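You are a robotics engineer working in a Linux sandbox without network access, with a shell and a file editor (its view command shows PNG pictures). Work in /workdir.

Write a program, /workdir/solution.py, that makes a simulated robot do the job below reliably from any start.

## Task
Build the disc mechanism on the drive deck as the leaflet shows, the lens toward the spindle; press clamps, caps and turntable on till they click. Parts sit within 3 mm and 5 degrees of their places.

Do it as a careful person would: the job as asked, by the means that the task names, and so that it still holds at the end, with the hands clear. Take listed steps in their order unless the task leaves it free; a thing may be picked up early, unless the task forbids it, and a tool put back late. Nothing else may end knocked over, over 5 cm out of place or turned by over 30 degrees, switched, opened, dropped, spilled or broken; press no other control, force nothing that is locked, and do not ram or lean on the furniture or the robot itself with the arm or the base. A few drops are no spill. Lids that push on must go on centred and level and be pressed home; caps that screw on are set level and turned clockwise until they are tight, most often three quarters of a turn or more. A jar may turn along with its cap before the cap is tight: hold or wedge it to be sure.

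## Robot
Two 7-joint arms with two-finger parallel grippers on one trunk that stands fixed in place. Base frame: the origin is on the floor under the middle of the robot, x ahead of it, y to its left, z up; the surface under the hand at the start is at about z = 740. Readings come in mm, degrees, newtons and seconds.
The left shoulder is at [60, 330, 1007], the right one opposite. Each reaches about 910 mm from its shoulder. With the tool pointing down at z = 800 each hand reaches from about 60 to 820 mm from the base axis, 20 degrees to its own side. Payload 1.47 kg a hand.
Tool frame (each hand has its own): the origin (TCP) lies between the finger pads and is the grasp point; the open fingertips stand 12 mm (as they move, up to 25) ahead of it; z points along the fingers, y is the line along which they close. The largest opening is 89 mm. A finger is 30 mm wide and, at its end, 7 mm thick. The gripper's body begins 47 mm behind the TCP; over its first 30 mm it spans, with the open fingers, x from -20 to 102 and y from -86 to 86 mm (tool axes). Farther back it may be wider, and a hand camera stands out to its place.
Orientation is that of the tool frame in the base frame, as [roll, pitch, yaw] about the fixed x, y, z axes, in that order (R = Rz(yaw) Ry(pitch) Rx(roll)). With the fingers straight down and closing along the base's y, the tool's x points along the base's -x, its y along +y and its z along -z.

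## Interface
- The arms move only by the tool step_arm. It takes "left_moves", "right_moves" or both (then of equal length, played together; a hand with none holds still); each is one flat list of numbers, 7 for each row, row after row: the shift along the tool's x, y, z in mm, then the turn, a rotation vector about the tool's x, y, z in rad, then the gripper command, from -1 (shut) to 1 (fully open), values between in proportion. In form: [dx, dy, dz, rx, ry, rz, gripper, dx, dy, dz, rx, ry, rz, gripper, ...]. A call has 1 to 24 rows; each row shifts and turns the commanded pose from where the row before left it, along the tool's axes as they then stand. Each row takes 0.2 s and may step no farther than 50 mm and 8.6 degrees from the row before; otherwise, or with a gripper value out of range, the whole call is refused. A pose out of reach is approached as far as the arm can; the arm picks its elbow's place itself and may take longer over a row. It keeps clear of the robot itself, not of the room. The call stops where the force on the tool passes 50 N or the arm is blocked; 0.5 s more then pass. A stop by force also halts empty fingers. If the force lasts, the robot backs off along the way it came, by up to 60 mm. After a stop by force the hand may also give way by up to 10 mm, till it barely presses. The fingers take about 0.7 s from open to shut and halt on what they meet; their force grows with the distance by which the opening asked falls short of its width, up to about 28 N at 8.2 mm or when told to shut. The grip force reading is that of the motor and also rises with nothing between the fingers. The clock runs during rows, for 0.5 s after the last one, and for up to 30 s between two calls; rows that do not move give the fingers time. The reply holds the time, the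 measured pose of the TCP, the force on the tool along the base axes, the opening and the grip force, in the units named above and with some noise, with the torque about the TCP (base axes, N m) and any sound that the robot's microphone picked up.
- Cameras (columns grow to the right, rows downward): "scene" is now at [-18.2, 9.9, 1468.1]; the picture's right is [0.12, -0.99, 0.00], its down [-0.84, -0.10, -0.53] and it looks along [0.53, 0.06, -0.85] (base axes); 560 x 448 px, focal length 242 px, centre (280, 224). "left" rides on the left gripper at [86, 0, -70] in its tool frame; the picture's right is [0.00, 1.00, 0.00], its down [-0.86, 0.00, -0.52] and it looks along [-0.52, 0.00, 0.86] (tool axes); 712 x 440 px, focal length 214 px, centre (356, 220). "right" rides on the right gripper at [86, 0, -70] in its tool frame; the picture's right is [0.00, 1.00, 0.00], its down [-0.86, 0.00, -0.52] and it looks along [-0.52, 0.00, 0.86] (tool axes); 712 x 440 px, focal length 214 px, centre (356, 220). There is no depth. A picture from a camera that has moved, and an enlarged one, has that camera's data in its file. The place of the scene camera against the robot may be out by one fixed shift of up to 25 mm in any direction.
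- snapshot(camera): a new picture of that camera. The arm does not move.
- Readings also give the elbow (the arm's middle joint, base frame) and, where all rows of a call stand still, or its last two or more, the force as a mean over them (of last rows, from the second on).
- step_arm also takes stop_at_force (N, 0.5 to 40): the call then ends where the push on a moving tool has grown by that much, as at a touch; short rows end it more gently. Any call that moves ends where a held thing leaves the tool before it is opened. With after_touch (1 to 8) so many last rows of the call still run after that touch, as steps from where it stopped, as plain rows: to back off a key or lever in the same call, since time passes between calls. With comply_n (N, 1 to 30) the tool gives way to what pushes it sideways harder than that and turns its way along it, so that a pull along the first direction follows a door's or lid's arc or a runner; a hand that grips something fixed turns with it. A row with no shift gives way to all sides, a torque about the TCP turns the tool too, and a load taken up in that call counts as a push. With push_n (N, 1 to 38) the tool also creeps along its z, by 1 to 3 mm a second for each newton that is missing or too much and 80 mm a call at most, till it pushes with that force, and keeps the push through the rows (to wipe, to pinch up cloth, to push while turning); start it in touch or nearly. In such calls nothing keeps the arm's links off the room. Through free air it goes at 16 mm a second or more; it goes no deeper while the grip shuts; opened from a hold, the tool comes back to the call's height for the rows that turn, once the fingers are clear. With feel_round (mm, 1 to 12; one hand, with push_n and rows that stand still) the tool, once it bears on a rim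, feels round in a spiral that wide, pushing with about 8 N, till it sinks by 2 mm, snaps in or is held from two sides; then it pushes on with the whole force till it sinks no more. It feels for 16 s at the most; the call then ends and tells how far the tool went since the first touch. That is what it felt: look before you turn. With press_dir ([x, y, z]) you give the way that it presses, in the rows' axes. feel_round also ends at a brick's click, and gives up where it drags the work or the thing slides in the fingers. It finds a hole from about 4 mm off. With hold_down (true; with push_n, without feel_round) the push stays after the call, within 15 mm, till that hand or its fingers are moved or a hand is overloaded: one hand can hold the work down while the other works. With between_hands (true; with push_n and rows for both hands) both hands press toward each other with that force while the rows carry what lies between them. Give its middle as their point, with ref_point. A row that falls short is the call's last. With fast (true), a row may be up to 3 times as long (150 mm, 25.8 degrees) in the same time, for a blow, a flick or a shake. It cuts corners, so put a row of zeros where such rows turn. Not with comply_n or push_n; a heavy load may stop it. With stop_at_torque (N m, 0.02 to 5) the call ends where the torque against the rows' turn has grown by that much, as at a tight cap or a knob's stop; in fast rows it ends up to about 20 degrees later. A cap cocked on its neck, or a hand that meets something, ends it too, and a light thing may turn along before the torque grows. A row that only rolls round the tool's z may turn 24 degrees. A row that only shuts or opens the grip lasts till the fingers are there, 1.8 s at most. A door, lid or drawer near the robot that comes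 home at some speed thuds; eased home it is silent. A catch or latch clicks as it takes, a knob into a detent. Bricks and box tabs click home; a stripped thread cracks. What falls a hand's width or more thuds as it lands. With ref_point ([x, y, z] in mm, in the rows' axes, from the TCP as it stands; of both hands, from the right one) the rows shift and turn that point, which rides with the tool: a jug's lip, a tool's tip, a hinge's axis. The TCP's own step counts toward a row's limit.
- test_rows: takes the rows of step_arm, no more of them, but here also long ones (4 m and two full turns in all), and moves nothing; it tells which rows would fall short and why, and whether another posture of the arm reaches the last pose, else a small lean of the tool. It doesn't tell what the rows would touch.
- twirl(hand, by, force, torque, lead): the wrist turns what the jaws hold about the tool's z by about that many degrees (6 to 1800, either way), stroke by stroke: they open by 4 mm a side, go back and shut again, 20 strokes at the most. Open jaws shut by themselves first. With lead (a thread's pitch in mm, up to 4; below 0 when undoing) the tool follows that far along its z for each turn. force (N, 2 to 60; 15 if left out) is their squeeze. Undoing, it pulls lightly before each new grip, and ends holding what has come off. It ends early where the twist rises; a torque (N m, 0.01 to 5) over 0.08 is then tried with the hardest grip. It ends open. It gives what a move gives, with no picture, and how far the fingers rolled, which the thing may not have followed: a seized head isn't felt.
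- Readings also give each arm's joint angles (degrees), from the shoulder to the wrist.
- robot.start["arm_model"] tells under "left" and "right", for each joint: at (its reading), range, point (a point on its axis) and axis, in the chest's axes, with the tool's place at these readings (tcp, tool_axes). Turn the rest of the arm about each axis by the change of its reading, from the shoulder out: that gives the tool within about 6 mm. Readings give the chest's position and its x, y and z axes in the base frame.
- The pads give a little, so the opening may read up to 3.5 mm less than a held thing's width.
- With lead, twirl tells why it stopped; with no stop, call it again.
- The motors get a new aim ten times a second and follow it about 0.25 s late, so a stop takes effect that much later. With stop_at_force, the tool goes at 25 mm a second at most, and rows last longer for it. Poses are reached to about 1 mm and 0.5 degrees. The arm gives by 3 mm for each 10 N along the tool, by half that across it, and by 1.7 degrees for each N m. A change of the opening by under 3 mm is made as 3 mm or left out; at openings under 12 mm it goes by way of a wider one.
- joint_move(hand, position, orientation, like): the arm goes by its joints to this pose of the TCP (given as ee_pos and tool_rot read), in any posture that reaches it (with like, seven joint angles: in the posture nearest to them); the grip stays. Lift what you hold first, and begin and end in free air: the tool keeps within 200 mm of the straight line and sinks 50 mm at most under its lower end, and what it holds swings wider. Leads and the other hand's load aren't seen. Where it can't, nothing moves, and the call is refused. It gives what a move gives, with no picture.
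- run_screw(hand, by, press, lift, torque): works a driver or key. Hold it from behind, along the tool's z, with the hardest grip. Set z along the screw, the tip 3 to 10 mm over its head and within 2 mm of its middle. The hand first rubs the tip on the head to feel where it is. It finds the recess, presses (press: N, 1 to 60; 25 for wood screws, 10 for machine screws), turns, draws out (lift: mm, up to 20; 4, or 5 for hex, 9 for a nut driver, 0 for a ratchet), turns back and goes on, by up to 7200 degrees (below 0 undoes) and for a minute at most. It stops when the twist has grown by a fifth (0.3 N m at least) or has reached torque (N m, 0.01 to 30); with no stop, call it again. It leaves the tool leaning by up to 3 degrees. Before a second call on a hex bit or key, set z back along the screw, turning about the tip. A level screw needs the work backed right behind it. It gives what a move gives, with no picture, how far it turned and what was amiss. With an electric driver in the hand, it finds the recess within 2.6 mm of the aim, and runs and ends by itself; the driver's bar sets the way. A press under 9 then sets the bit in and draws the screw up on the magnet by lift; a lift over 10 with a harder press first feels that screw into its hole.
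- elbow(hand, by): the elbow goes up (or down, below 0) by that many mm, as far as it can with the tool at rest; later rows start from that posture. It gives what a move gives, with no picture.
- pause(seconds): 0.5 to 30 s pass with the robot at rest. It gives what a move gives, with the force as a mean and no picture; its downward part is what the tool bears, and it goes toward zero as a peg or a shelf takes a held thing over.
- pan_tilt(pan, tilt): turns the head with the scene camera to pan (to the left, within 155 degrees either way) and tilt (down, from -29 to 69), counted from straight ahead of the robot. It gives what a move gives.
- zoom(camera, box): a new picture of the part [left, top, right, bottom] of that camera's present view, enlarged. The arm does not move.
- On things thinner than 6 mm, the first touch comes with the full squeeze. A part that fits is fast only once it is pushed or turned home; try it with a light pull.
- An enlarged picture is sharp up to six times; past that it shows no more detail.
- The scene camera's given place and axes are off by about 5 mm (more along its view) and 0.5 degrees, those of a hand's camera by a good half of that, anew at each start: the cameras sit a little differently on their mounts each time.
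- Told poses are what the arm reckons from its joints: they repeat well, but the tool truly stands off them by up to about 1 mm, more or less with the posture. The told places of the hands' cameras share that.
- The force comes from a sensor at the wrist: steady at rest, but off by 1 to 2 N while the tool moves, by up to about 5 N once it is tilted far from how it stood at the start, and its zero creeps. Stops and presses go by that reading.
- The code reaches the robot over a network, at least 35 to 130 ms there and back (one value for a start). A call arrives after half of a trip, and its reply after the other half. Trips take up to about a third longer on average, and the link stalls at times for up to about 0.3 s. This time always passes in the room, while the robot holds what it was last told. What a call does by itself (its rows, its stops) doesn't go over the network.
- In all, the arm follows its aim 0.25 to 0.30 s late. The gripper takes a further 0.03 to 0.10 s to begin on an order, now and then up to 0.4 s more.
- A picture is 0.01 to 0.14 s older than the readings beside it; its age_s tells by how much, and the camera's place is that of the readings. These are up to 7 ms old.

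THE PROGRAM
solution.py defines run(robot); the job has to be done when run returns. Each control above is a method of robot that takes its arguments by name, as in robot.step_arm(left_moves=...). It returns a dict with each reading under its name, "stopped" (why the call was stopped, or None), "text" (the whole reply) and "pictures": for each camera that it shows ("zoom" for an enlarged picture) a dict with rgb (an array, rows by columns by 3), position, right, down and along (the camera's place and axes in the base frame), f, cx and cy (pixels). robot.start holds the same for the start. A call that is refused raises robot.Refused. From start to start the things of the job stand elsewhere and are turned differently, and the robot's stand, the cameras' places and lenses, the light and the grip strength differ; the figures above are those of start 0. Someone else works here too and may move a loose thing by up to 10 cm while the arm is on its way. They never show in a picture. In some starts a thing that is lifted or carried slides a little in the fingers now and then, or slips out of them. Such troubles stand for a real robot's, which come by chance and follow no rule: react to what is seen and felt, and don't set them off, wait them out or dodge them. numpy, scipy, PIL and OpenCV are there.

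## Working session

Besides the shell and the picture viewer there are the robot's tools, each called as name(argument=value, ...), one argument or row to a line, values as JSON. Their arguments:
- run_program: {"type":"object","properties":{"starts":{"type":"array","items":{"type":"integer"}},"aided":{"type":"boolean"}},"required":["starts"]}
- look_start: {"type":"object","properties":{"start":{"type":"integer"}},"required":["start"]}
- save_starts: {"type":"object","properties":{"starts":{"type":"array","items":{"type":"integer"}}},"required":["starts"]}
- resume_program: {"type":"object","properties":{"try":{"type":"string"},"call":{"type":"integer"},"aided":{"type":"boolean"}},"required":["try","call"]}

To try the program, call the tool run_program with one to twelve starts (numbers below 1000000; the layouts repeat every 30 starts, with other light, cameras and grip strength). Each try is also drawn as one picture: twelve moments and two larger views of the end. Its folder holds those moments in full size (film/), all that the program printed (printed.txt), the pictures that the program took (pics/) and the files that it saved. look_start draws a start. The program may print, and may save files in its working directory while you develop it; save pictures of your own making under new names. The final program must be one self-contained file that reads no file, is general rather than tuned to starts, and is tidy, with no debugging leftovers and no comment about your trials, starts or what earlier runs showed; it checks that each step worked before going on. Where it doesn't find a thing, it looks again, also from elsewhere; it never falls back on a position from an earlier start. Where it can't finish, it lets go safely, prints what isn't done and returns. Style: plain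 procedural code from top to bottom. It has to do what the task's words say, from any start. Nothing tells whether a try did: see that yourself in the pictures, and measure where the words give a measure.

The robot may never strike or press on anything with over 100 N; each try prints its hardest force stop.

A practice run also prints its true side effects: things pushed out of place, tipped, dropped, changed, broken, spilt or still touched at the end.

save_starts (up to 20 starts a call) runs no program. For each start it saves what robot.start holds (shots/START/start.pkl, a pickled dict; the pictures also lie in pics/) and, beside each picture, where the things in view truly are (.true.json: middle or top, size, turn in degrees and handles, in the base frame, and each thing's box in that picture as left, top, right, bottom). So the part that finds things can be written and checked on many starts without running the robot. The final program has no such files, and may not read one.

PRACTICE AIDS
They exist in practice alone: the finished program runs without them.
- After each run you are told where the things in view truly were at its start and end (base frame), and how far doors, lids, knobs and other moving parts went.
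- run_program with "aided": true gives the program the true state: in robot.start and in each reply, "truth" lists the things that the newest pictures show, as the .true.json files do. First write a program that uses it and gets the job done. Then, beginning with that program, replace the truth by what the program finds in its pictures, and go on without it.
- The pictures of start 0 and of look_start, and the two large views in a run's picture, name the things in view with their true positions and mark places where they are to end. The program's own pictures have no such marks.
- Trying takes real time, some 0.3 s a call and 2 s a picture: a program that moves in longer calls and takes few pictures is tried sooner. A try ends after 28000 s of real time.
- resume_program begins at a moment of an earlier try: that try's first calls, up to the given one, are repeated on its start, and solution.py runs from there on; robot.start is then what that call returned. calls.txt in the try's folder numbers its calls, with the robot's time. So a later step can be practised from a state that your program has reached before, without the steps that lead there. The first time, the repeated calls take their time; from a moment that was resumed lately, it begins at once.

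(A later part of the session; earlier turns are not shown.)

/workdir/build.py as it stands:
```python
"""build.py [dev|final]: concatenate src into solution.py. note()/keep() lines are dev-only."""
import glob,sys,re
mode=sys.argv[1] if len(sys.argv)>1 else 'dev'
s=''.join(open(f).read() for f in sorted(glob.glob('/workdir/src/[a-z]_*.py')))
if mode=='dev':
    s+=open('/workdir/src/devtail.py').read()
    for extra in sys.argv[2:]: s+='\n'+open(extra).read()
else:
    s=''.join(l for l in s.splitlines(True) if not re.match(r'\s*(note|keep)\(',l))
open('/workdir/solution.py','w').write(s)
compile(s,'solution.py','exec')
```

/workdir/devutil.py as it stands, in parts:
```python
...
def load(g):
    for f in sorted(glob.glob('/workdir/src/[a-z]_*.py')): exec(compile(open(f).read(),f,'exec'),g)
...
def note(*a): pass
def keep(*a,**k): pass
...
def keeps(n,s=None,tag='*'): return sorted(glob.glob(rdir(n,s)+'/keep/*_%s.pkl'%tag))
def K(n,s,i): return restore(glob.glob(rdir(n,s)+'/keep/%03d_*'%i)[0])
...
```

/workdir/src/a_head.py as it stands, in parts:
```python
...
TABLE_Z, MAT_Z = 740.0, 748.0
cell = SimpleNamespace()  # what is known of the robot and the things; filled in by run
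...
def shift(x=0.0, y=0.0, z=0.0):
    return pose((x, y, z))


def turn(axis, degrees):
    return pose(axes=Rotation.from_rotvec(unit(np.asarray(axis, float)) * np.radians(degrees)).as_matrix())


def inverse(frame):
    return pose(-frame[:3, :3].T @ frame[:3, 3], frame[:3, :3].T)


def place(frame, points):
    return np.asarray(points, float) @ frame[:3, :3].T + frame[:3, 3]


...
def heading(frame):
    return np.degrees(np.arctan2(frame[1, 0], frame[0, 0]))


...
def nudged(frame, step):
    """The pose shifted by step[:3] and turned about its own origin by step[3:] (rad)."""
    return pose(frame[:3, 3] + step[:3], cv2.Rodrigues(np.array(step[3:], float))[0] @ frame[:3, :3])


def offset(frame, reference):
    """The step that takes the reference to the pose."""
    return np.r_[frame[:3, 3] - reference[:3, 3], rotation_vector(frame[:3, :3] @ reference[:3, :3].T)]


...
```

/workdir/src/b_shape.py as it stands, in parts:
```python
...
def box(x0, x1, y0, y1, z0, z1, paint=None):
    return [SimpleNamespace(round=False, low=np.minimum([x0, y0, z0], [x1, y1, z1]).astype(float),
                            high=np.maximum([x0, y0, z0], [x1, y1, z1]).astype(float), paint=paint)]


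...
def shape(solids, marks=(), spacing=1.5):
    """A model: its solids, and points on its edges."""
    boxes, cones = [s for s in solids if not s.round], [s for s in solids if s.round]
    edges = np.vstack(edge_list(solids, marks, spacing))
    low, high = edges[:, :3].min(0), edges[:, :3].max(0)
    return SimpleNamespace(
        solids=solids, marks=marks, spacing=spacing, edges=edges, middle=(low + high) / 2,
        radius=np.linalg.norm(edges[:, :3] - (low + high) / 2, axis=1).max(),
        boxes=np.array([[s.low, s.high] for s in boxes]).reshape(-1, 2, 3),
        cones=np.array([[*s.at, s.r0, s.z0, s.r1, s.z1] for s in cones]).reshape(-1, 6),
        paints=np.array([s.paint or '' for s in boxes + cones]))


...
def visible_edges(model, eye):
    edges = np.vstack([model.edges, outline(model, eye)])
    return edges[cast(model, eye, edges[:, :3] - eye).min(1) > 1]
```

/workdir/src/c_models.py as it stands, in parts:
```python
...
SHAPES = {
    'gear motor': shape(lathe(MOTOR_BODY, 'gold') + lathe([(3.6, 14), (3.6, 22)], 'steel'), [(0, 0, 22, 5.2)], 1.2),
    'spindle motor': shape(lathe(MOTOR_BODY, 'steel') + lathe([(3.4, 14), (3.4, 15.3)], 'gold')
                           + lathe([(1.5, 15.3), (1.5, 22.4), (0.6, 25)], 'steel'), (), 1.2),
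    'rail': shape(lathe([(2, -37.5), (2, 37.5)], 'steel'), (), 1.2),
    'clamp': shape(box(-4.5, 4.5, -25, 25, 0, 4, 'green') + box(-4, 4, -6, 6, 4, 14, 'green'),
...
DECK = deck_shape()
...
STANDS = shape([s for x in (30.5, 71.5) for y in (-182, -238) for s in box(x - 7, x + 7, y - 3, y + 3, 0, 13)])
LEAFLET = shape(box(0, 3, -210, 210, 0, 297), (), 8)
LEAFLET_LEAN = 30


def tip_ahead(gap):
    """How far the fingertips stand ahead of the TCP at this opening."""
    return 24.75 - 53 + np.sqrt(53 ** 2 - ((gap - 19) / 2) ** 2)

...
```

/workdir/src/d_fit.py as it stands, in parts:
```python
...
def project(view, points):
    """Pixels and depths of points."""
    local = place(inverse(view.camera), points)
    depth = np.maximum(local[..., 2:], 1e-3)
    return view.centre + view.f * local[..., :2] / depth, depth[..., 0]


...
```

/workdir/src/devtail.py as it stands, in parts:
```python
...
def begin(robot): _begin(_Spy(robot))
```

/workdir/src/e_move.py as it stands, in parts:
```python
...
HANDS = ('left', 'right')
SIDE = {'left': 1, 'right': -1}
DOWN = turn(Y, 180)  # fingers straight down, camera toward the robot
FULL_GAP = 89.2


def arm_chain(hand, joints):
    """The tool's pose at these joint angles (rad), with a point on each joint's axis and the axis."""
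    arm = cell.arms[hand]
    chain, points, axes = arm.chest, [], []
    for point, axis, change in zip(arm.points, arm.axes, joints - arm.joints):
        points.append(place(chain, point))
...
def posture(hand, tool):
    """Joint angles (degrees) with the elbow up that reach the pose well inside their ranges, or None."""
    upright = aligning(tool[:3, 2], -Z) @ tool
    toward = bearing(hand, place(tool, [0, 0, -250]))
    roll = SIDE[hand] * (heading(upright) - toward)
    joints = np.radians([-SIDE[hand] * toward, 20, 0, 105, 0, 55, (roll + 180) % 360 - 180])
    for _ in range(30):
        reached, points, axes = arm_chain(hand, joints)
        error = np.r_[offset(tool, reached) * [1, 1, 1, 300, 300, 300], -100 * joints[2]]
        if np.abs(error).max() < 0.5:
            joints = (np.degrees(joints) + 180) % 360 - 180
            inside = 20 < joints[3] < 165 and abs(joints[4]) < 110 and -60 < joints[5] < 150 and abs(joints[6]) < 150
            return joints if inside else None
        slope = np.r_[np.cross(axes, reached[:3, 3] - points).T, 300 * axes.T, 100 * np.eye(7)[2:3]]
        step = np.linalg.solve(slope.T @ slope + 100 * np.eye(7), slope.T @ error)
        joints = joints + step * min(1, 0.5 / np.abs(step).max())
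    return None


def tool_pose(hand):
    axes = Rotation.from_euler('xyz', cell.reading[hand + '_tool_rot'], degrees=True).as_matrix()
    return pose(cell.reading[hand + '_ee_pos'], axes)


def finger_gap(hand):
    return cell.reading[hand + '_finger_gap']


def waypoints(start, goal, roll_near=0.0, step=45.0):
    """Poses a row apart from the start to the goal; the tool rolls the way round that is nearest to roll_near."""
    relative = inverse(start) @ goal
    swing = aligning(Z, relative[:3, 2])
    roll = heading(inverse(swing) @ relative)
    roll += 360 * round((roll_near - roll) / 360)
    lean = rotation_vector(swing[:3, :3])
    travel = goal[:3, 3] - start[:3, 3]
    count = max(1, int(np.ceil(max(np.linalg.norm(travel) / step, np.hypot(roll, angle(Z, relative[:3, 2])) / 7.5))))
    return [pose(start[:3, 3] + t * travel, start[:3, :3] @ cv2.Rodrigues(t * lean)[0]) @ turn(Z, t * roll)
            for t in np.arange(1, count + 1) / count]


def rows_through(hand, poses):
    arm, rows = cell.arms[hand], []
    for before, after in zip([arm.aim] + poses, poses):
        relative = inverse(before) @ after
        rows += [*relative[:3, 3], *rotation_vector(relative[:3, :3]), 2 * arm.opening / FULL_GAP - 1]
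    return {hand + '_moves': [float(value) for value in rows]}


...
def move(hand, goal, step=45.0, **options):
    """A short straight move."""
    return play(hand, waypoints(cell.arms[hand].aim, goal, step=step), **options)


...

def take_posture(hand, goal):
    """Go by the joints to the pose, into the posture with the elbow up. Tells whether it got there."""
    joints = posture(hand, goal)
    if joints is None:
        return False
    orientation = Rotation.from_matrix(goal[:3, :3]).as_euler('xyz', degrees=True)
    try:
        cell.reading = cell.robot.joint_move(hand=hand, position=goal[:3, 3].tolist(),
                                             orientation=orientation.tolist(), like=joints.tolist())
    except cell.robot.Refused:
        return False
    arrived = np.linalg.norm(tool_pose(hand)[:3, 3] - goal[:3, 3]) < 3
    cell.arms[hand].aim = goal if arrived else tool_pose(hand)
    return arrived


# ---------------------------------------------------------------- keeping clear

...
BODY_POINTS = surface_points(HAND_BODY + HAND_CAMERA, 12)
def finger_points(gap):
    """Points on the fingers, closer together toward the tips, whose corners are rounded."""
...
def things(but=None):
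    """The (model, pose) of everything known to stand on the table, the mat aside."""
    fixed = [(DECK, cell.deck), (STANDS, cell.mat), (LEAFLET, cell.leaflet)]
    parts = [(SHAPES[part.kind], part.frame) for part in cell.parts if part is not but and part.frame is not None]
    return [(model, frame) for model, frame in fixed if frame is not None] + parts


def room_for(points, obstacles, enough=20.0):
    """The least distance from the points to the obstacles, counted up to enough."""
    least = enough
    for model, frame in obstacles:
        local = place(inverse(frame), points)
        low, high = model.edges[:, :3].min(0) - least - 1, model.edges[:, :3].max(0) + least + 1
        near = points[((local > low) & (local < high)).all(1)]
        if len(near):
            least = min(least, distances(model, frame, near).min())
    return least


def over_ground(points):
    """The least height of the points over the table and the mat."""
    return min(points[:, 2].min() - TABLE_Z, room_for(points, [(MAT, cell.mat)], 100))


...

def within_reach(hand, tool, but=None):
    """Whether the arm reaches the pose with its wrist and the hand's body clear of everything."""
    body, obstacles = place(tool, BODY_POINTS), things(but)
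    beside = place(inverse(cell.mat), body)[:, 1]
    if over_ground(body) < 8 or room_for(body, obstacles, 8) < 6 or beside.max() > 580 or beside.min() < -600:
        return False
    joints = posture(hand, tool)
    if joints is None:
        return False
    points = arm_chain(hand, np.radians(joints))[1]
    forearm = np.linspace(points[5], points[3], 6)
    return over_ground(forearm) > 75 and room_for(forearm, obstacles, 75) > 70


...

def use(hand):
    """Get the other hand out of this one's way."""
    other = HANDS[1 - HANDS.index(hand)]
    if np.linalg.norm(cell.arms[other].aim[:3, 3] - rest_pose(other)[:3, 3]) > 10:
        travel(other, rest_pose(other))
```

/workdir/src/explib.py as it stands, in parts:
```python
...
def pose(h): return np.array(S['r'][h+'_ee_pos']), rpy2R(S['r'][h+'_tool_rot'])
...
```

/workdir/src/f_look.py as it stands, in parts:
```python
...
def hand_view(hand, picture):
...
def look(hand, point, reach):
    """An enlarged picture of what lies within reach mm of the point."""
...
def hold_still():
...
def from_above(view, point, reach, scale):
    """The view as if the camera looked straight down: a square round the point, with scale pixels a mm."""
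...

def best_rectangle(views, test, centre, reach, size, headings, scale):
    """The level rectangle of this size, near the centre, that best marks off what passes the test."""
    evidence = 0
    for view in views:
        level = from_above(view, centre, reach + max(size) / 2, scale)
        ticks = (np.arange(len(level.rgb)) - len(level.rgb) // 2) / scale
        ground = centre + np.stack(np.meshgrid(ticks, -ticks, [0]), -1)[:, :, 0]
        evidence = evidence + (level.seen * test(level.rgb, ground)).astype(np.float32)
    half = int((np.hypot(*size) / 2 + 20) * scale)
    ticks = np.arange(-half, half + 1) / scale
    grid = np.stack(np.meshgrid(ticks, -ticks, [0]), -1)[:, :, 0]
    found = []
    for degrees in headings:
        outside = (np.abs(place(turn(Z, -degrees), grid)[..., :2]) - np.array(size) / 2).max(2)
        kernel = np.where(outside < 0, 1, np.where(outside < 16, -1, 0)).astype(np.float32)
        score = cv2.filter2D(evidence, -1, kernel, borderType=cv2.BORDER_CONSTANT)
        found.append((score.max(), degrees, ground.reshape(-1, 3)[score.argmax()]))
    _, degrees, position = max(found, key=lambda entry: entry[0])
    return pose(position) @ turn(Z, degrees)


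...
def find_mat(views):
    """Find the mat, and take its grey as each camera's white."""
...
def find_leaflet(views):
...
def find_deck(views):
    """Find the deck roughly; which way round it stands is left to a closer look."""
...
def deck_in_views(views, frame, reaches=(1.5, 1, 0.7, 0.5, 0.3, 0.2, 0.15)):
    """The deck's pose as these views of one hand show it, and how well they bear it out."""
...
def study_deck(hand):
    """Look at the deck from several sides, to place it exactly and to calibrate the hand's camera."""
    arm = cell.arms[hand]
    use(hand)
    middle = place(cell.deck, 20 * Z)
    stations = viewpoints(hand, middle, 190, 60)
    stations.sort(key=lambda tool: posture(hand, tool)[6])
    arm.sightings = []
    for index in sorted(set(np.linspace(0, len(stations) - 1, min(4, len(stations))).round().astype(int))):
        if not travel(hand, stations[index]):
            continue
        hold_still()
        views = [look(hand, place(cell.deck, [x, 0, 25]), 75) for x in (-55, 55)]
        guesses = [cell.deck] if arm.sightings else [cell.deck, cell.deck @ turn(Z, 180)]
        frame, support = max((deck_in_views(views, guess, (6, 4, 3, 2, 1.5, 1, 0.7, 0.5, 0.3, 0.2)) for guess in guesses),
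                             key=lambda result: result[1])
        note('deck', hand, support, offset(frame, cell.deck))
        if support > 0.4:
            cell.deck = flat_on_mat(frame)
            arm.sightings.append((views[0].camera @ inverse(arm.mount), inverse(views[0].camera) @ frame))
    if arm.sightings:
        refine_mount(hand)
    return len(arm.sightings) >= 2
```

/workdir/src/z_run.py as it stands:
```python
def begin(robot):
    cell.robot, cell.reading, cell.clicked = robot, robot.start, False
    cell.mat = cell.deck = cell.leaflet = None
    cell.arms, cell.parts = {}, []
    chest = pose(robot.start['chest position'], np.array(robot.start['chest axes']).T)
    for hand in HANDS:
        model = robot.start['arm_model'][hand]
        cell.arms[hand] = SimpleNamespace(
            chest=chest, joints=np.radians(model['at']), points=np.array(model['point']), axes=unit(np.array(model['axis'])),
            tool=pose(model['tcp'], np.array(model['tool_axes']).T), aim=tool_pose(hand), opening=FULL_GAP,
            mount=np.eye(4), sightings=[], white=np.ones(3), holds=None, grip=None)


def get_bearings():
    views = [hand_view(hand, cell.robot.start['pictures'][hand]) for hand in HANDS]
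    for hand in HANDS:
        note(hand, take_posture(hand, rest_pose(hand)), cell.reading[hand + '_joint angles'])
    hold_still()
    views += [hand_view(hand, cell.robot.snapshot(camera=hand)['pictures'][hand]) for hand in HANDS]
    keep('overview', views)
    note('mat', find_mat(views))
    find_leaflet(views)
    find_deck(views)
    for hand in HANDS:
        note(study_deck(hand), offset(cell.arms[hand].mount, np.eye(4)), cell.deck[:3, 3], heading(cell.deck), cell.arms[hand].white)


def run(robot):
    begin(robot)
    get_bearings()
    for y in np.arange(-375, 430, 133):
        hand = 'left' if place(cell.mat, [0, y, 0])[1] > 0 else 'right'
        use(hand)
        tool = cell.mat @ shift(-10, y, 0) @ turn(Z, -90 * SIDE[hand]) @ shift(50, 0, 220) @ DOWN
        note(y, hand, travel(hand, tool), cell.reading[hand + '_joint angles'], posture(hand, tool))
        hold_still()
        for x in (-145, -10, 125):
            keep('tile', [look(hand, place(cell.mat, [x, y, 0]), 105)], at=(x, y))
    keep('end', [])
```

```bash
cd /workdir
python3 - <<'E'
import re
p='src/c_models.py'; s=open(p).read()
s=s.replace("LEAFLET_LEAN = 30\n","""LEAFLET_LEAN = 30
SURROUNDINGS = shape(  # in the mat's frame: the rack on the left, the wall, and the cloth and bench on the right
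    box(-830, 90, 620, 1000, 578, 624) + box(-830, 90, 620, 1000, -748, 330) + box(40, 90, 620, 670, 330, 1050)
    + box(-830, -780, 620, 670, 330, 1050) + box(520, 700, -1000, 1000, -748, 1050)
    + box(-200, 300, -680, -470, -8, 45) + box(-200, 500, -1300, -680, -8, 230), (), 40)
""")
open(p,'w').write(s)

p='src/e_move.py'; s=open(p).read()
a=s.index('def take_posture'); b=s.index('# ---------------------------------------------------------------- keeping clear')
s=s[:a]+'''def swing(hand, joints):
    """Go by the joints into this posture. Tells whether the arm got there."""
    goal = arm_chain(hand, np.radians(joints))[0]
    orientation = Rotation.from_matrix(goal[:3, :3]).as_euler('xyz', degrees=True)
    try:
        cell.reading = cell.robot.joint_move(hand=hand, position=goal[:3, 3].tolist(),
                                             orientation=orientation.tolist(), like=joints.tolist())
    except cell.robot.Refused:
        return False
    arrived = not cell.reading['stopped'] and np.linalg.norm(tool_pose(hand)[:3, 3] - goal[:3, 3]) < 3
    cell.arms[hand].aim = goal if arrived else tool_pose(hand)
    return arrived


'''+s[b:]
s=s.replace('''def finger_gap(hand):''','''def joint_angles(hand):
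    return np.array(cell.reading[hand + '_joint angles'])


def finger_gap(hand):''')
s=s.replace("fixed = [(DECK, cell.deck), (STANDS, cell.mat), (LEAFLET, cell.leaflet)]","fixed = [(DECK, cell.deck), (STANDS, cell.mat), (LEAFLET, cell.leaflet), (SURROUNDINGS, cell.mat)]")
s=s.replace("low, high = model.edges[:, :3].min(0) - least - 1, model.edges[:, :3].max(0) + least + 1\n        near = points[((local > low) & (local < high)).all(1)]","near = points[((local > model.low - least - 1) & (local < model.high + least + 1)).all(1)]")
a=s.index('def within_reach')
s=s[:a]+'''def link_points(hand, joints):
    """Points along the middle of the arm, from the shoulder to the hand."""
    tool, points, axes = arm_chain(hand, np.radians(joints))
    forearm = points[4] + axes[4] * ((points[3] - points[4]) @ axes[4])
    corners = [points[1], points[3], forearm, points[5], place(tool, -220 * Z), place(tool, -60 * Z)]
    return np.vstack([np.linspace(a, b, 6) for a, b in zip(corners, corners[1:])])


def arm_room(hand, joints):
    """How much room the arm's links have in this posture, the other arm counted."""
    links = link_points(hand, joints)
    others = link_points(other(hand), joint_angles(other(hand)))
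    between = np.linalg.norm(links[:, None] - others, axis=2).min()
    return min(min(over_ground(links), room_for(links[:-2], things(), 100)) - 50, between - 150)


def within_reach(hand, tool, but=None):
    """Whether the arm reaches the pose with its links and the hand's body clear of everything."""
    body, obstacles = place(tool, BODY_POINTS), things(but)
    if over_ground(body) < 8 or room_for(body, obstacles, 8) < 6:
        return False
    joints = posture(hand, tool)
    if joints is None:
        return False
    links = link_points(hand, joints)[:-5]
    return over_ground(links) > 75 and room_for(links, obstacles, 75) > 70


def raised(frame, height):
    return shift(z=height) @ frame


def swing_clear(hand, joints):
    """Swing into the posture high over the table, by way of another one where the arm has no room."""
    def room(start, end):
        return min(arm_room(hand, between) for between in np.linspace(start, end, 16)[1:])

    now = joint_angles(hand)
    needed = min(25, arm_room(hand, now))
    if room(now, joints) >= needed:
        return swing(hand, joints)
    detours = now + np.random.default_rng(0).normal(size=(300, 7)) * [25, 15, 25, 10, 15, 10, 0]
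    for detour in sorted(detours, key=lambda angles: -arm_room(hand, angles))[:60]:
        tools = [arm_chain(hand, angles)[0] for angles in np.radians([*np.linspace(now, detour, 4), *np.linspace(detour, joints, 8)])]
        hands = np.vstack([place(tool, BODY_POINTS[::10]) for tool in tools])
        if over_ground(hands) > 200 and room_for(hands, things(), 80) > 70 and room(now, detour) >= needed and room(detour, joints) >= 25:
            return swing(hand, detour) and swing(hand, joints)
    return False


def travel(hand, goal, but=None):
    """Go up clear of everything, across, and down to the goal. Tells whether the tool got there."""
    arm = cell.arms[hand]
    park(other(hand))
    if arm.parked and not swing_clear(hand, READY):
        return False
    arm.parked = False
    points = np.vstack([BODY_POINTS, finger_points(finger_gap(hand))[::5]])
    if arm.holds:
        points = np.vstack([points, place(arm.grip, SHAPES[arm.holds.kind].edges[::3, :3])])
    obstacles = things(but or arm.holds)

    def clear(joints):
        swept = place(arm_chain(hand, np.radians(joints))[0], points)
        return over_ground(swept) > 25 and room_for(swept, obstacles, 12) > 11 and arm_room(hand, joints) > 15

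    for floor in MAT_Z + np.array([32, 55, 76, 110, 150, 200]):
        start, end = [raised(frame, max(0, floor - place(frame, points)[:, 2].min())) for frame in (arm.aim, goal)]
        first, last = posture(hand, start), posture(hand, end)
        if first is not None and last is not None and all(map(clear, np.linspace(first, last, 20))):
            return move(hand, start) and swing(hand, last) and move(hand, goal, 25)
    if np.abs(joint_angles(hand) - READY).max() < 5:
        return False
    toward = arm_chain(hand, np.radians(READY))[0][:3, 3] - arm.aim[:3, 3]
    return (move(hand, raised(arm.aim, max(0, 900 - arm.aim[2, 3]))) and move(hand, pose(0.3 * toward) @ arm.aim)
            and swing_clear(hand, READY) and travel(hand, goal, but))


def park(hand):
    """Fold the arm back over its shoulder."""
    arm = cell.arms[hand]
    if not arm.parked:
        move(hand, raised(arm.aim, max(0, 900 - arm.aim[2, 3])))
        arm.parked = swing_clear(hand, np.r_[PARKED[:6], joint_angles(hand)[6]])


'''
s=s.replace("FULL_GAP = 89.2\n","""FULL_GAP = 89.2
READY = np.array([0.0, -35, 0, 135, 0, 80, 80])
PARKED = np.array([0.0, -62, 0, 125, 0, 117, 0])


def other(hand):
    return HANDS[1 - HANDS.index(hand)]
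""")
a=s.index('def waypoints'); b=s.index('def rows_through')
s=s[:a]+'''def waypoints(start, goal, step):
    """Poses a row apart on the straight way from the start to the goal."""
    whole = offset(goal, start)
    count = int(np.ceil(max(np.linalg.norm(whole[:3]) / step, np.linalg.norm(whole[3:]) / 0.13) - 1e-3))
    return [nudged(start, whole * (row + 1) / count) for row in range(count)]


'''+s[b:]
s=s.replace("waypoints(cell.arms[hand].aim, goal, step=step)","waypoints(cell.arms[hand].aim, goal, step)")
s=s.replace("if np.abs(error).max() < 0.5:","if np.abs(error).max() < 0.01:")
open(p,'w').write(s)

p='src/b_shape.py'; s=open(p).read()
s=s.replace("edges=edges, middle=","edges=edges, low=low, high=high, middle=")
open(p,'w').write(s)
E
cat > t9.py <<'E'
from devutil import *
np.set_printoptions(precision=1,suppress=True)
mats=pickle.load(open('v/mats.pkl','rb'))
for s in range(20):
    d=pickle.load(open(f'shots/{s}/start.pkl','rb'))
    begin(SimpleNamespace(start=d))
    views = [hand_view(hand, d['pictures'][hand]) for hand in HANDS]
    ok=find_mat(views); find_leaflet(views); find_deck(views)
    log=[]
    def swing(hand,j): cell.reading[hand+'_joint angles']=j; log.append(j.round().tolist()); return True
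    import devutil; devutil.swing=swing
    r0=[round(arm_room(h,joint_angles(h))) for h in HANDS]
    t=time.time(); r=[swing_clear(h,READY) for h in HANDS[::-1]]
    from truth import things as tt
    dk=[t for t in tt(s) if t['name']=='drive deck'][0]
    L=inverse(cell.mat)@cell.leaflet
    print(s,ok,offset(cell.mat,mats[s])[:2],'deck',cell.deck[:2,3]-dk['centre'][:2],round((heading(cell.deck)-dk['yaw']+90)%180-90),'leaf',L[:2,3],round(heading(L)),r0,r,len(log),'%.1f'%(time.time()-t),round(arm_room('left',READY)),round(arm_room('left',PARKED)))
print(arm_chain('left',np.radians(READY))[0],arm_chain('left',np.radians(PARKED))[0])
print(arm_chain('right',np.radians(READY))[0])
E
export OMP_NUM_THREADS=1 OPENBLAS_NUM_THREADS=1; python3 t9.py
```

```text
0 True [-0.1 -0.2] deck [-2.9 -2. ] -1 leaf [198.9  53.8] 0 [50, 50] [True, True] 2 0.0 50 50
1 True [-0.   1.2] deck [-5.6 -4.2] -1 leaf [195.2  41.5] 4 [50, 50] [True, True] 2 0.0 50 50
2 True [-0.   1.7] deck [-8.5  4.7] -1 leaf [204.5 -49.3] -4 [9, 50] [True, False] 1 0.3 50 50
3 True [-0.4  0.8] deck [-0.4 -1.5] 1 leaf [198.8  41.3] -3 [50, 50] [True, True] 2 0.0 50 50
4 True [ 0.7 -0.9] deck [-6.3 -7.7] 0 leaf [202.5 -29.9] 5 [50, 50] [True, True] 2 0.0 50 50
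5 True [0.5 0.3] deck [-10.2  -7.2] 1 leaf [183.9  -5.8] -1 [50, 50] [True, True] 2 0.0 50 50
6 True [-0.7  0.1] deck [ 0.4 -3.9] 0 leaf [202.4  25.7] 6 [50, 50] [True, True] 2 0.0 50 50
7 True [ 0.3 -1. ] deck [-3.8 -0.8] 0 leaf [184.9 -61.4] -1 [50, 50] [True, True] 2 0.0 50 50
8 True [-1.1 -2.8] deck [-0.6 -0.5] 2 leaf [186.1   2.2] -3 [50, 50] [True, True] 2 0.0 50 50
9 True [-1.2 -0.5] deck [-2.7 -3.4] -1 leaf [198.4 -55.7] 2 [50, 50] [True, True] 2 0.0 50 50
10 True [0.  0.5] deck [-4.5 -0.6] -1 leaf [206.1   1.1] 6 [50, 50] [True, True] 2 0.0 50 50
11 True [0.6 0.7] deck [-8.2 -0.1] 2 leaf [191.7 -24.1] 2 [50, 50] [True, True] 2 0.0 50 50
12 True [-0.  -1.2] deck [-1.2 -0.1] 0 leaf [201.7 -26.8] 2 [50, 50] [True, True] 2 0.0 50 50
13 True [-0.9  3.5] deck [-3.7 -1.5] -1 leaf [195.3 -92.9] 0 [50, 50] [True, True] 2 0.0 50 50
14 True [1.4 0.3] deck [-3.8  8.2] 0 leaf [158.3 -57.7] -1 [50, 50] [True, True] 2 0.0 50 50
15 True [ 1.8 -2.6] deck [-6.6 -1.8] -1 leaf [199.4 -12.8] 0 [-21, 50] [True, True] 2 0.0 50 50
16 True [ 0.3 -1.3] deck [-0.3  4.2] 0 leaf [194. -47.] -2 [21, 50] [True, False] 1 0.2 50 50
17 True [-0.  -0.3] deck [-4.4 -3.7] 0 leaf [205.2   4. ] 3 [50, 50] [True, True] 2 0.0 50 50
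18 True [-0.5  0.1] deck [-0.1 -1.5] 2 leaf [202.5  83.6] -4 [50, 50] [True, True] 2 0.0 50 50
19 True [-0.3 -1.1] deck [-1.9 -3.4] 1 leaf [203.3 -65. ] 7 [18, 50] [True, True] 2 0.0 50 50
[[   0.2    1.    -0.   361.8]
 [   1.    -0.2   -0.   329.9]
 [  -0.    -0.    -1.  1047.1]
 [   0.     0.     0.     1. ]] [[   1.     0.    -0.   172. ]
 [   0.    -1.    -0.   329.9]
 [  -0.     0.    -1.  1168.6]
 [   0.     0.     0.     1. ]]
[[   0.2   -1.    -0.   362. ]
 [  -1.    -0.2   -0.  -329.9]
 [   0.     0.    -1.  1047. ]
 [   0.     0.     0.     1. ]]
```

```bash
cd /workdir && python3 - <<'E'
p='src/e_move.py'; s=open(p).read()
a=s.index('def swing_clear'); b=s.index('def travel')
s=s[:a]+'''def swing_clear(hand, joints):
    """Swing into the posture high over the table, by way of another one where the arm has no room."""
    def clear(start, end):
        needed = min(25, arm_room(hand, start))
        for between in np.linspace(start, end, 16)[1:]:
            body = place(arm_chain(hand, np.radians(between))[0], BODY_POINTS[::5])
            if arm_room(hand, between) < needed or over_ground(body) < 150 or room_for(body, things(), 40) < 30:
                return False
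        return True

    now = joint_angles(hand)
    if clear(now, joints):
        return swing(hand, joints)
    changes = np.random.default_rng(0).normal(size=(1000, 7)) * [25, 25, 25, 15, 15, 10, 0]
    for change in sorted(changes, key=np.linalg.norm):
        if clear(now, now + change) and clear(now + change, joints):
            return swing(hand, now + change) and swing(hand, joints)
    return False


'''+s[b:]
open(p,'w').write(s)
E
sed -i "s/len(log),'%.1f'/log[1:-1],'%.1f'/; s/in range(20):/in (2,15,16,19):/" t9.py; python3 t9.py | head -4
```

```text
2 True [-0.   1.7] deck [-8.5  4.7] -1 leaf [204.5 -49.3] -4 [9, 50] [False, False] [] 2.5 50 50
15 True [ 1.8 -2.6] deck [-6.6 -1.8] -1 leaf [199.4 -12.8] 0 [-21, 50] [False, False] [] 2.5 50 50
16 True [ 0.3 -1.3] deck [-0.3  4.2] 0 leaf [194. -47.] -2 [21, 50] [False, False] [] 2.6 50 50
19 True [-0.3 -1.1] deck [-1.9 -3.4] 1 leaf [203.3 -65. ] 7 [18, 50] [False, False] [] 2.5 50 50
```

```bash
cd /workdir && sed -i "s/or over_ground(body) < 150 or/or body[:, 2].min() < 900 or/" src/e_move.py; python3 t9.py | head -4
```

```text
2 True [-0.   1.7] deck [-8.5  4.7] -1 leaf [204.5 -49.3] -4 [9, 50] [True, False] [] 6.2 50 50
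15 True [ 1.8 -2.6] deck [-6.6 -1.8] -1 leaf [199.4 -12.8] 0 [-21, 50] [True, True] [] 0.0 50 50
16 True [ 0.3 -1.3] deck [-0.3  4.2] 0 leaf [194. -47.] -2 [21, 50] [True, True] [[75.0, -18.0, -49.0, 119.0, -31.0, 72.0, -153.0]] 0.1 50 50
19 True [-0.3 -1.1] deck [-1.9 -3.4] 1 leaf [203.3 -65. ] 7 [18, 50] [True, True] [] 0.0 50 50
```

```bash
cd /workdir && python3 - <<'E'
p='src/e_move.py'; s=open(p).read()
a=s.index('    changes = np.random'); b=s.index('def travel')
s=s[:a]+'''    chance = np.random.default_rng(0)
    for spread in np.linspace(0.2, 1.2, 1000):
        detour = now + chance.random() * (joints - now) + spread * chance.normal(size=7) * [25, 25, 25, 15, 15, 10, 0]
        if clear(now, detour) and clear(detour, joints):
            return swing(hand, detour) and swing(hand, joints)
    return False


'''+s[b:]
open(p,'w').write(s)
E
python3 t9.py | head -4
```

```text
2 True [-0.   1.7] deck [-8.5  4.7] -1 leaf [204.5 -49.3] -4 [9, 50] [True, False] [] 2.5 50 50
15 True [ 1.8 -2.6] deck [-6.6 -1.8] -1 leaf [199.4 -12.8] 0 [-21, 50] [True, True] [] 0.0 50 50
16 True [ 0.3 -1.3] deck [-0.3  4.2] 0 leaf [194. -47.] -2 [21, 50] [True, True] [[66.0, -26.0, -45.0, 122.0, -19.0, 77.0, -121.0]] 0.1 50 50
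19 True [-0.3 -1.1] deck [-1.9 -3.4] 1 leaf [203.3 -65. ] 7 [18, 50] [True, True] [] 0.0 50 50
```

```bash
cd /workdir && cat > t8.py <<'E'
from devutil import *
np.set_printoptions(precision=0,suppress=True)
d=pickle.load(open(f'shots/2/start.pkl','rb'))
begin(SimpleNamespace(start=d))
views = [hand_view(hand, d['pictures'][hand]) for hand in HANDS]
ok=find_mat(views); find_leaflet(views); find_deck(views)
cell.reading['right_joint angles']=PARKED
now=joint_angles('left')
for via in (READY,[40,-70,-30,130,-30,95,-140],[20,-70,-20,135,-20,100,-140],[60,-65,-50,130,-40,95,-140],[100,-50,-54,100,-40,95,-140],[110,-30,-80,100,-40,95,-140],[130,-30,-110,110,-30,80,-140]):
    print(via,np.array([arm_room('left',q) for q in np.linspace(now,via,10)]),np.array([arm_room('left',q) for q in np.linspace(via,READY,10)]),arm_chain('left',np.radians(via))[0][:3,3])
print(place(inverse(cell.mat),link_points('left',now))[6:18])
E
python3 t8.py
```

```text
[  0. -35.   0. 135.   0.  80.  80.] [  9.  -5. -19. -27. -11.  18.  50.  50.  50.  50.] [50 50 50 50 50 50 50 50 50 50] [ 362.  330. 1047.]
[40, -70, -30, 130, -30, 95, -140] [ 9.  9.  9. 12.  7.  5.  5.  6.  3.  4.] [ 4. 10. 16. 19. 33. 50. 50. 50. 50. 50.] [ 310.  436. 1140.]
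[20, -70, -20, 135, -20, 100, -140] [ 9.  7.  6.  8.  3.  3.  6. 13. 26. 44.] [44. 50. 50. 50. 50. 50. 50. 50. 50. 50.] [ 240.  425. 1127.]
[60, -65, -50, 130, -40, 95, -140] [ 9. 12. 14. 18. 23. 26. 23. 18. 13.  9.] [ 9. 17.  6. -3. -2. 25. 50. 50. 50. 50.] [ 372.  429. 1037.]
[100, -50, -54, 100, -40, 95, -140] [9. 8. 7. 6. 5. 4. 3. 3. 2. 2.] [  2. -12. -24. -33. -20.   8.  42.  50.  50.  50.] [ 492.  263. 1168.]
[110, -30, -80, 100, -40, 95, -140] [ 9.  1. -6. -9. -6.  3. 16. 30. 45. 50.] [50. 40. 26. 20. 23. 34. 50. 50. 50. 50.] [ 522.  300. 1059.]
[130, -30, -110, 110, -30, 80, -140] [ 9.  5.  2.  6. 17. 32. 49. 50. 50. 50.] [50. 50. 41. 22. 14. 19. 37. 50. 50. 50.] [500. 268. 896.]
[[-295.  604.  460.]
 [-288.  611.  472.]
 [-281.  619.  483.]
 [-273.  626.  495.]
 [-266.  633.  507.]
 [-259.  640.  519.]
 [-259.  640.  519.]
 [-217.  587.  525.]
 [-174.  533.  532.]
 [-132.  480.  538.]
 [ -90.  426.  545.]
 [ -47.  373.  551.]]
```

```bash
cd /workdir && python3 - <<'E'
p='src/e_move.py'; s=open(p).read()
s=s.replace("""    def clear(start, end):
        needed = min(25, arm_room(hand, start))""","""    def clear(start, end, margin):
        needed = min(margin, arm_room(hand, start))""")
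s=s.replace("if clear(now, joints):","if clear(now, joints, 25):")
s=s.replace("""    for spread in np.linspace(0.2, 1.2, 1000):
        detour = now + chance.random() * (joints - now) + spread * chance.normal(size=7) * [25, 25, 25, 15, 15, 10, 0]
        if clear(now, detour) and clear(detour, joints):""","""    for margin in np.linspace(20, -10, 2000):
        detour = now + chance.random() * (joints - now) + chance.normal(size=7) * [20, 20, 20, 12, 12, 10, 0]
        if clear(now, detour, margin) and clear(detour, joints, margin):""")
open(p,'w').write(s)

p='src/f_look.py'; s=open(p).read()
s=s.replace('''def best_rectangle(''','''def edge_maps(level):
    """For each of twelve directions, how clearly an edge runs that way at each pixel."""
    smooth = cv2.GaussianBlur(level.rgb, (0, 0), 0.5)
    dx, dy = cv2.Sobel(smooth, -1, 1, 0) / 4, cv2.Sobel(smooth, -1, 0, 1) / 4
    xx, xy, yy = (dx * dx).sum(2), (dx * dy).sum(2), (dy * dy).sum(2)
    across = 0.5 * np.arctan2(2 * xy, xx - yy)
    contrast = (xx + yy) / (smooth.mean(2) + 25) ** 2
    strength = level.seen * contrast / (contrast + 0.15 ** 2)
    return np.array([cv2.GaussianBlur(strength * (np.sin(across - np.float32(np.radians(degrees))) ** 8 - 0.27) / 0.73, (0, 0), 0.6)
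                     for degrees in range(0, 180, 15)])


def summed(maps, layers, pixels, half):
    """The mean of the maps at the pixels, each in its layer, for every shift of them by up to half."""
    corners = np.round(pixels).astype(int) - half
    inside = ((corners >= 0) & (corners < len(maps[0]) - 2 * half)).all(1)
    windows = np.lib.stride_tricks.sliding_window_view(maps, (2 * half + 1, 2 * half + 1), (1, 2))
    return windows[layers[inside], corners[inside, 1], corners[inside, 0]].sum(0) / max(len(pixels), 1)


def slide(level, model, frame, reach):
    """Slide the model over a view from above, by up to reach mm. Gives the best score and its pose."""
    edges = visible_edges(model, place(inverse(frame), level.camera[:3, 3]))
    edges = edges[::1 + len(edges) // 300]
    pixels, depth = project(level, place(frame, edges[:, :3]))
    along = project(level, place(frame, edges[:, :3] + edges[:, 3:]))[0] - pixels
    directions = np.round(np.degrees(np.arctan2(along[:, 1], along[:, 0])) / 15).astype(int) % 12
    scale = level.f / depth.mean()
    half = int(reach * scale)
    score = summed(level.edges, directions, pixels, half)
    row, column = np.unravel_index(score.argmax(), score.shape)
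    return score.max(), shift((column - half) / scale, (half - row) / scale) @ frame


def best_rectangle(''')
a=s.index("        views = [look(hand, place(cell.deck, [x, 0, 25]), 75)"); b=s.index("        note('deck'")
s=s[:a]+'''        if not arm.sightings:
            level = from_above(look(hand, middle, 150), middle, 190, 0.8)
            level.edges = edge_maps(level)
            guesses = [cell.deck @ turn(Z, side + degrees) for side in (0, 180) for degrees in range(-6, 7)]
            cell.deck = max((slide(level, DECK, guess, 35) for guess in guesses), key=lambda found: found[0])[1]
        views = [look(hand, place(cell.deck, [x, 0, 25]), 75) for x in (-55, 55)]
        frame, support = deck_in_views(views, cell.deck, (4, 3, 2, 1.5, 1, 0.7, 0.5, 0.3, 0.2))
'''+s[b:]
s=s.replace("    use(hand)\n","")
open(p,'w').write(s)

p='src/z_run.py'; s=open(p).read()
s=s.replace("holds=None, grip=None)","holds=None, grip=None, parked=False)")
a=s.index('def get_bearings')
s=s[:a]+'''def get_bearings():
    views = [hand_view(hand, cell.robot.start['pictures'][hand]) for hand in HANDS]
    find_mat(views)
    for hand in HANDS[::-1]:
        ok = swing_clear(hand, READY)
        note(hand, ok)
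    hold_still()
    views += [hand_view(hand, cell.robot.snapshot(camera=hand)['pictures'][hand]) for hand in HANDS]
    keep('overview', views)
    find_mat(views)
    find_leaflet(views)
    find_deck(views)


def run(robot):
    begin(robot)
    get_bearings()
    for hand in HANDS:
        ok = study_deck(hand)
        note(ok, offset(cell.arms[hand].mount, np.eye(4)), cell.deck[:3, 3], heading(cell.deck), cell.arms[hand].white)
        for y in np.arange(-375, 430, 133)[::SIDE[hand]]:
            if (place(cell.mat, [0, y, 0])[1] > 0) == (hand == 'left'):
                tool = cell.mat @ shift(-10, y, 0) @ turn(Z, -90 * SIDE[hand]) @ shift(50, 0, 220) @ DOWN
                ok = travel(hand, tool)
                note(y, hand, ok, within_reach(hand, tool), offset(tool_pose(hand), tool))
                hold_still()
                keep('tile', [look(hand, place(cell.mat, [x, y, 0]), 105) for x in (-100, 85)], at=y)
    keep('end', [])
'''
open(p,'w').write(s)
E
python3 t9.py | head -4; python3 build.py dev
```

```text
2 True [-0.   1.7] deck [-8.5  4.7] -1 leaf [204.5 -49.3] -4 [9, 50] [True, True] [[22.0, -69.0, -24.0, 140.0, -25.0, 90.0, 52.0]] 2.7 50 50
15 True [ 1.8 -2.6] deck [-6.6 -1.8] -1 leaf [199.4 -12.8] 0 [-21, 50] [True, True] [] 0.0 50 50
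16 True [ 0.3 -1.3] deck [-0.3  4.2] 0 leaf [194. -47.] -2 [21, 50] [True, True] [[24.0, -19.0, -18.0, 124.0, -3.0, 91.0, -5.0]] 0.0 50 50
19 True [-0.3 -1.1] deck [-1.9 -3.4] 1 leaf [203.3 -65. ] 7 [18, 50] [True, True] [] 0.1 50 50
```

run_program(
  starts=[2,15],
)

```text
start 2: the program ran to its end; ended at 86 s after 71 calls; force stops 0; side effects: none; picture: runs/011_start2/film.png
truly, at the start (base frame, mm): drive deck middle [577.0, 49.0, 777.0], turned 100.0 degrees; silver spindle motor middle [501.0, -205.0, 760.0], turned -129.0 degrees; gold gear motor middle [489.0, -380.0, 755.0], turned 143.0 degrees; gold gear motor middle [453.0, -254.0, 759.0], turned 21.0 degrees; large cream gear middle [463.0, 199.0, 755.0], turned 155.0 degrees; white gear middle [312.0, 36.0, 753.0], turned -161.0 degrees; orange gear middle [338.0, 370.0, 755.0], turned -142.0 degrees; small blue gear middle [311.0, 265.0, 755.0], turned -152.0 degrees; steel guide rail middle [526.0, -140.0, 750.0], turned 46.0 degrees; steel guide rail middle [655.0, -258.0, 750.0], turned 78.0 degrees; laser pickup middle [406.0, -189.0, 757.0], turned -70.0 degrees; red gear cap middle [502.0, 373.0, 754.0], turned -144.0 degrees; red gear cap middle [322.0, 184.0, 754.0], turned 156.0 degrees; green rail clamp middle [431.0, -326.0, 752.0], turned -98.0 degrees; green rail clamp middle [572.0, -295.0, 752.0], turned -6.0 degrees; black turntable middle [431.0, 397.0, 753.0], turned 51.0 degrees
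truly, at the end (base frame, mm): drive deck middle [577.0, 49.0, 777.0], turned 100.0 degrees; silver spindle motor middle [501.0, -205.0, 760.0], turned -129.0 degrees; gold gear motor middle [489.0, -380.0, 755.0], turned 143.0 degrees; gold gear motor middle [453.0, -254.0, 759.0], turned 21.0 degrees; large cream gear middle [463.0, 199.0, 755.0], turned 155.0 degrees; white gear middle [312.0, 36.0, 753.0], turned -161.0 degrees; orange gear middle [338.0, 370.0, 755.0], turned -142.0 degrees; small blue gear middle [311.0, 265.0, 755.0], turned -152.0 degrees; steel guide rail middle [526.0, -140.0, 750.0], turned 46.0 degrees; steel guide rail middle [655.0, -258.0, 750.0], turned 78.0 degrees; laser pickup middle [406.0, -189.0, 757.0], turned -70.0 degrees; red gear cap middle [502.0, 373.0, 754.0], turned -144.0 degrees; red gear cap middle [322.0, 184.0, 754.0], turned 156.0 degrees; green rail clamp middle [431.0, -326.0, 752.0], turned -98.0 degrees; green rail clamp middle [572.0, -295.0, 752.0], turned -6.0 degrees; black turntable middle [431.0, 397.0, 753.0], turned 51.0 degrees

start 15: the program ran to its end; ended at 83 s after 70 calls; force stops 0; side effects: none; picture: runs/011_start15/film.png
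truly, at the start (base frame, mm): drive deck middle [583.0, -28.0, 777.0], turned 16.0 degrees; silver spindle motor middle [316.0, 67.0, 756.0], turned -1.0 degrees; gold gear motor middle [627.0, -348.0, 755.0], turned 14.0 degrees; gold gear motor middle [564.0, -243.0, 759.0], turned 47.0 degrees; large cream gear middle [418.0, -87.0, 755.0], turned 63.0 degrees; white gear middle [292.0, 299.0, 755.0], turned 14.0 degrees; orange gear middle [384.0, 441.0, 747.0], turned -82.0 degrees; small blue gear middle [496.0, 231.0, 755.0], turned 5.0 degrees; steel guide rail middle [620.0, -178.0, 750.0], turned 165.0 degrees; steel guide rail middle [722.0, -245.0, 750.0], turned -104.0 degrees; laser pickup middle [636.0, -279.0, 757.0], turned -168.0 degrees; red gear cap middle [471.0, 351.0, 754.0], turned -170.0 degrees; red gear cap middle [490.0, 399.0, 754.0], turned -63.0 degrees; green rail clamp middle [490.0, -220.0, 752.0], turned 69.0 degrees; green rail clamp middle [431.0, -266.0, 752.0], turned -108.0 degrees; black turntable middle [316.0, 184.0, 755.0], turned -160.0 degrees
truly, at the end (base frame, mm): drive deck middle [583.0, -28.0, 777.0], turned 16.0 degrees; silver spindle motor middle [316.0, 67.0, 756.0], turned -1.0 degrees; gold gear motor middle [627.0, -348.0, 755.0], turned 14.0 degrees; gold gear motor middle [564.0, -243.0, 759.0], turned 47.0 degrees; large cream gear middle [418.0, -87.0, 755.0], turned 63.0 degrees; white gear middle [292.0, 299.0, 755.0], turned 14.0 degrees; orange gear middle [384.0, 441.0, 747.0], turned -82.0 degrees; small blue gear middle [496.0, 231.0, 755.0], turned 5.0 degrees; steel guide rail middle [620.0, -178.0, 750.0], turned 165.0 degrees; steel guide rail middle [722.0, -245.0, 750.0], turned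 -104.0 degrees; laser pickup middle [636.0, -279.0, 757.0], turned -168.0 degrees; red gear cap middle [471.0, 351.0, 754.0], turned -170.0 degrees; red gear cap middle [490.0, 399.0, 754.0], turned -63.0 degrees; green rail clamp middle [490.0, -220.0, 752.0], turned 69.0 degrees; green rail clamp middle [431.0, -266.0, 752.0], turned -108.0 degrees; black turntable middle [316.0, 184.0, 755.0], turned -160.0 degrees
```

```bash
cd /workdir && cat runs/011_start{2,15}/log.txt
```

```text
   5/   6/1 right True
  13/  14/3 left True
  15/  16/6    (keep 1 overview)
  26/  25/12 deck left 0.69 [0.92 2.39 -5.56 | 0.20 0.41 -0.11]
  30/  30/16 deck left 0.62 [-0.13 1.45 -5.51 | -0.07 0.20 -0.03]
  34/  35/20 deck left 0.72 [-1.25 -0.47 -5.12 | -0.19 -0.07 0.04]
  38/  39/24 deck left 0.70 [0.13 -1.13 -5.60 | 0.15 0.18 -0.04]
  38/  39/24 True [1.55 2.33 -4.90 | -0.04 -0.16 -0.12] [576.78 49.08 748.00] 99.89 [178.56 164.54 150.31]
  39/  42/25 24 left True True [-0.25 -0.59 0.10 | -0.06 -0.22 0.15]
  42/  44/29 157 left True True [-0.50 0.06 -0.00 | -0.08 -0.12 0.15]
  44/  47/33 290 left True True [-0.14 0.22 0.50 | 0.02 -0.10 0.05]
  47/  50/37 423 left True True [0.11 0.58 0.01 | -0.08 -0.12 0.05]
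  58/  62/47 deck right 0.78 [0.18 -0.02 1.57 | -0.36 -0.01 -0.05]
  62/  67/51 deck right 0.69 [-3.46 2.95 1.21 | -0.25 0.24 0.05]
  66/  71/55 deck right 0.45 [2.07 2.87 0.24 | -0.41 0.65 0.23]
  70/  76/59 deck right 0.75 [4.30 -2.20 1.86 | 0.21 -0.08 -0.27]
  70/  76/59 True [2.45 -0.31 1.09 | 0.22 0.15 0.04] [576.49 48.54 748.00] 99.94 [147.38 152.17 147.64]
  72/  78/60 -109 right True True [-0.09 -0.33 -0.11 | -0.21 0.06 -0.25]
  75/  81/64 -242 right True True [0.26 -1.08 -0.51 | 0.20 0.04 -0.05]
  78/  85/68 -375 right True True [-0.10 0.96 0.29 | 0.10 0.02 0.05]
  80/  86/71    (keep 9 end)
   5/   6/1 right True
   8/  11/2 left True
  10/  12/5    (keep 1 overview)
  20/  22/11 deck left 0.76 [1.86 0.23 -5.07 | -0.04 -0.18 -0.22]
  24/  27/15 deck left 0.63 [-3.22 -0.61 -4.46 | -0.16 -0.33 0.03]
  28/  32/19 deck left 0.72 [0.81 -3.27 -5.11 | 0.03 -0.03 -0.01]
  32/  36/23 deck left 0.80 [3.46 0.62 -5.21 | -0.04 0.13 -0.02]
  32/  36/23 True [-2.37 1.51 -4.92 | 0.00 0.07 0.08] [583.27 -27.63 748.00] 15.77 [192.40 183.22 170.74]
  33/  38/24 24 left True True [-0.38 -0.32 -0.38 | -0.03 -0.32 -0.15]
  36/  42/28 157 left True True [0.01 -0.46 -0.49 | -0.02 0.10 -0.16]
  39/  45/32 290 left True True [-0.39 -0.20 -0.29 | -0.39 -0.10 0.14]
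  41/  48/36 423 left True True [0.21 -0.64 0.11 | -0.17 -0.15 0.14]
  53/  59/46 deck right 0.69 [3.73 -1.53 -7.11 | 0.13 -0.26 0.91]
  57/  64/50 deck right 0.33 [-2.42 0.01 -3.43 | 1.26 0.02 0.38]
  61/  68/54 deck right 0.30 [-3.03 0.18 -3.01 | -1.01 0.47 0.03]
  65/  73/58 deck right 0.30 [-1.99 1.92 -0.65 | 1.25 -1.21 -0.65]
  65/  73/58 False [-0.00 2.03 -7.20 | 0.14 -0.19 -0.11] [584.40 -27.40 748.00] 15.67 [176.01 171.82 161.82]
  66/  75/59 -109 right True True [0.03 -0.15 0.72 | 0.02 -0.10 0.14]
  69/  79/63 -242 right True True [0.33 1.49 0.42 | -0.10 -0.02 0.14]
  72/  82/67 -375 right True True [0.73 -0.07 0.22 | -0.10 -0.02 0.14]
  74/  83/70    (keep 9 end)
```

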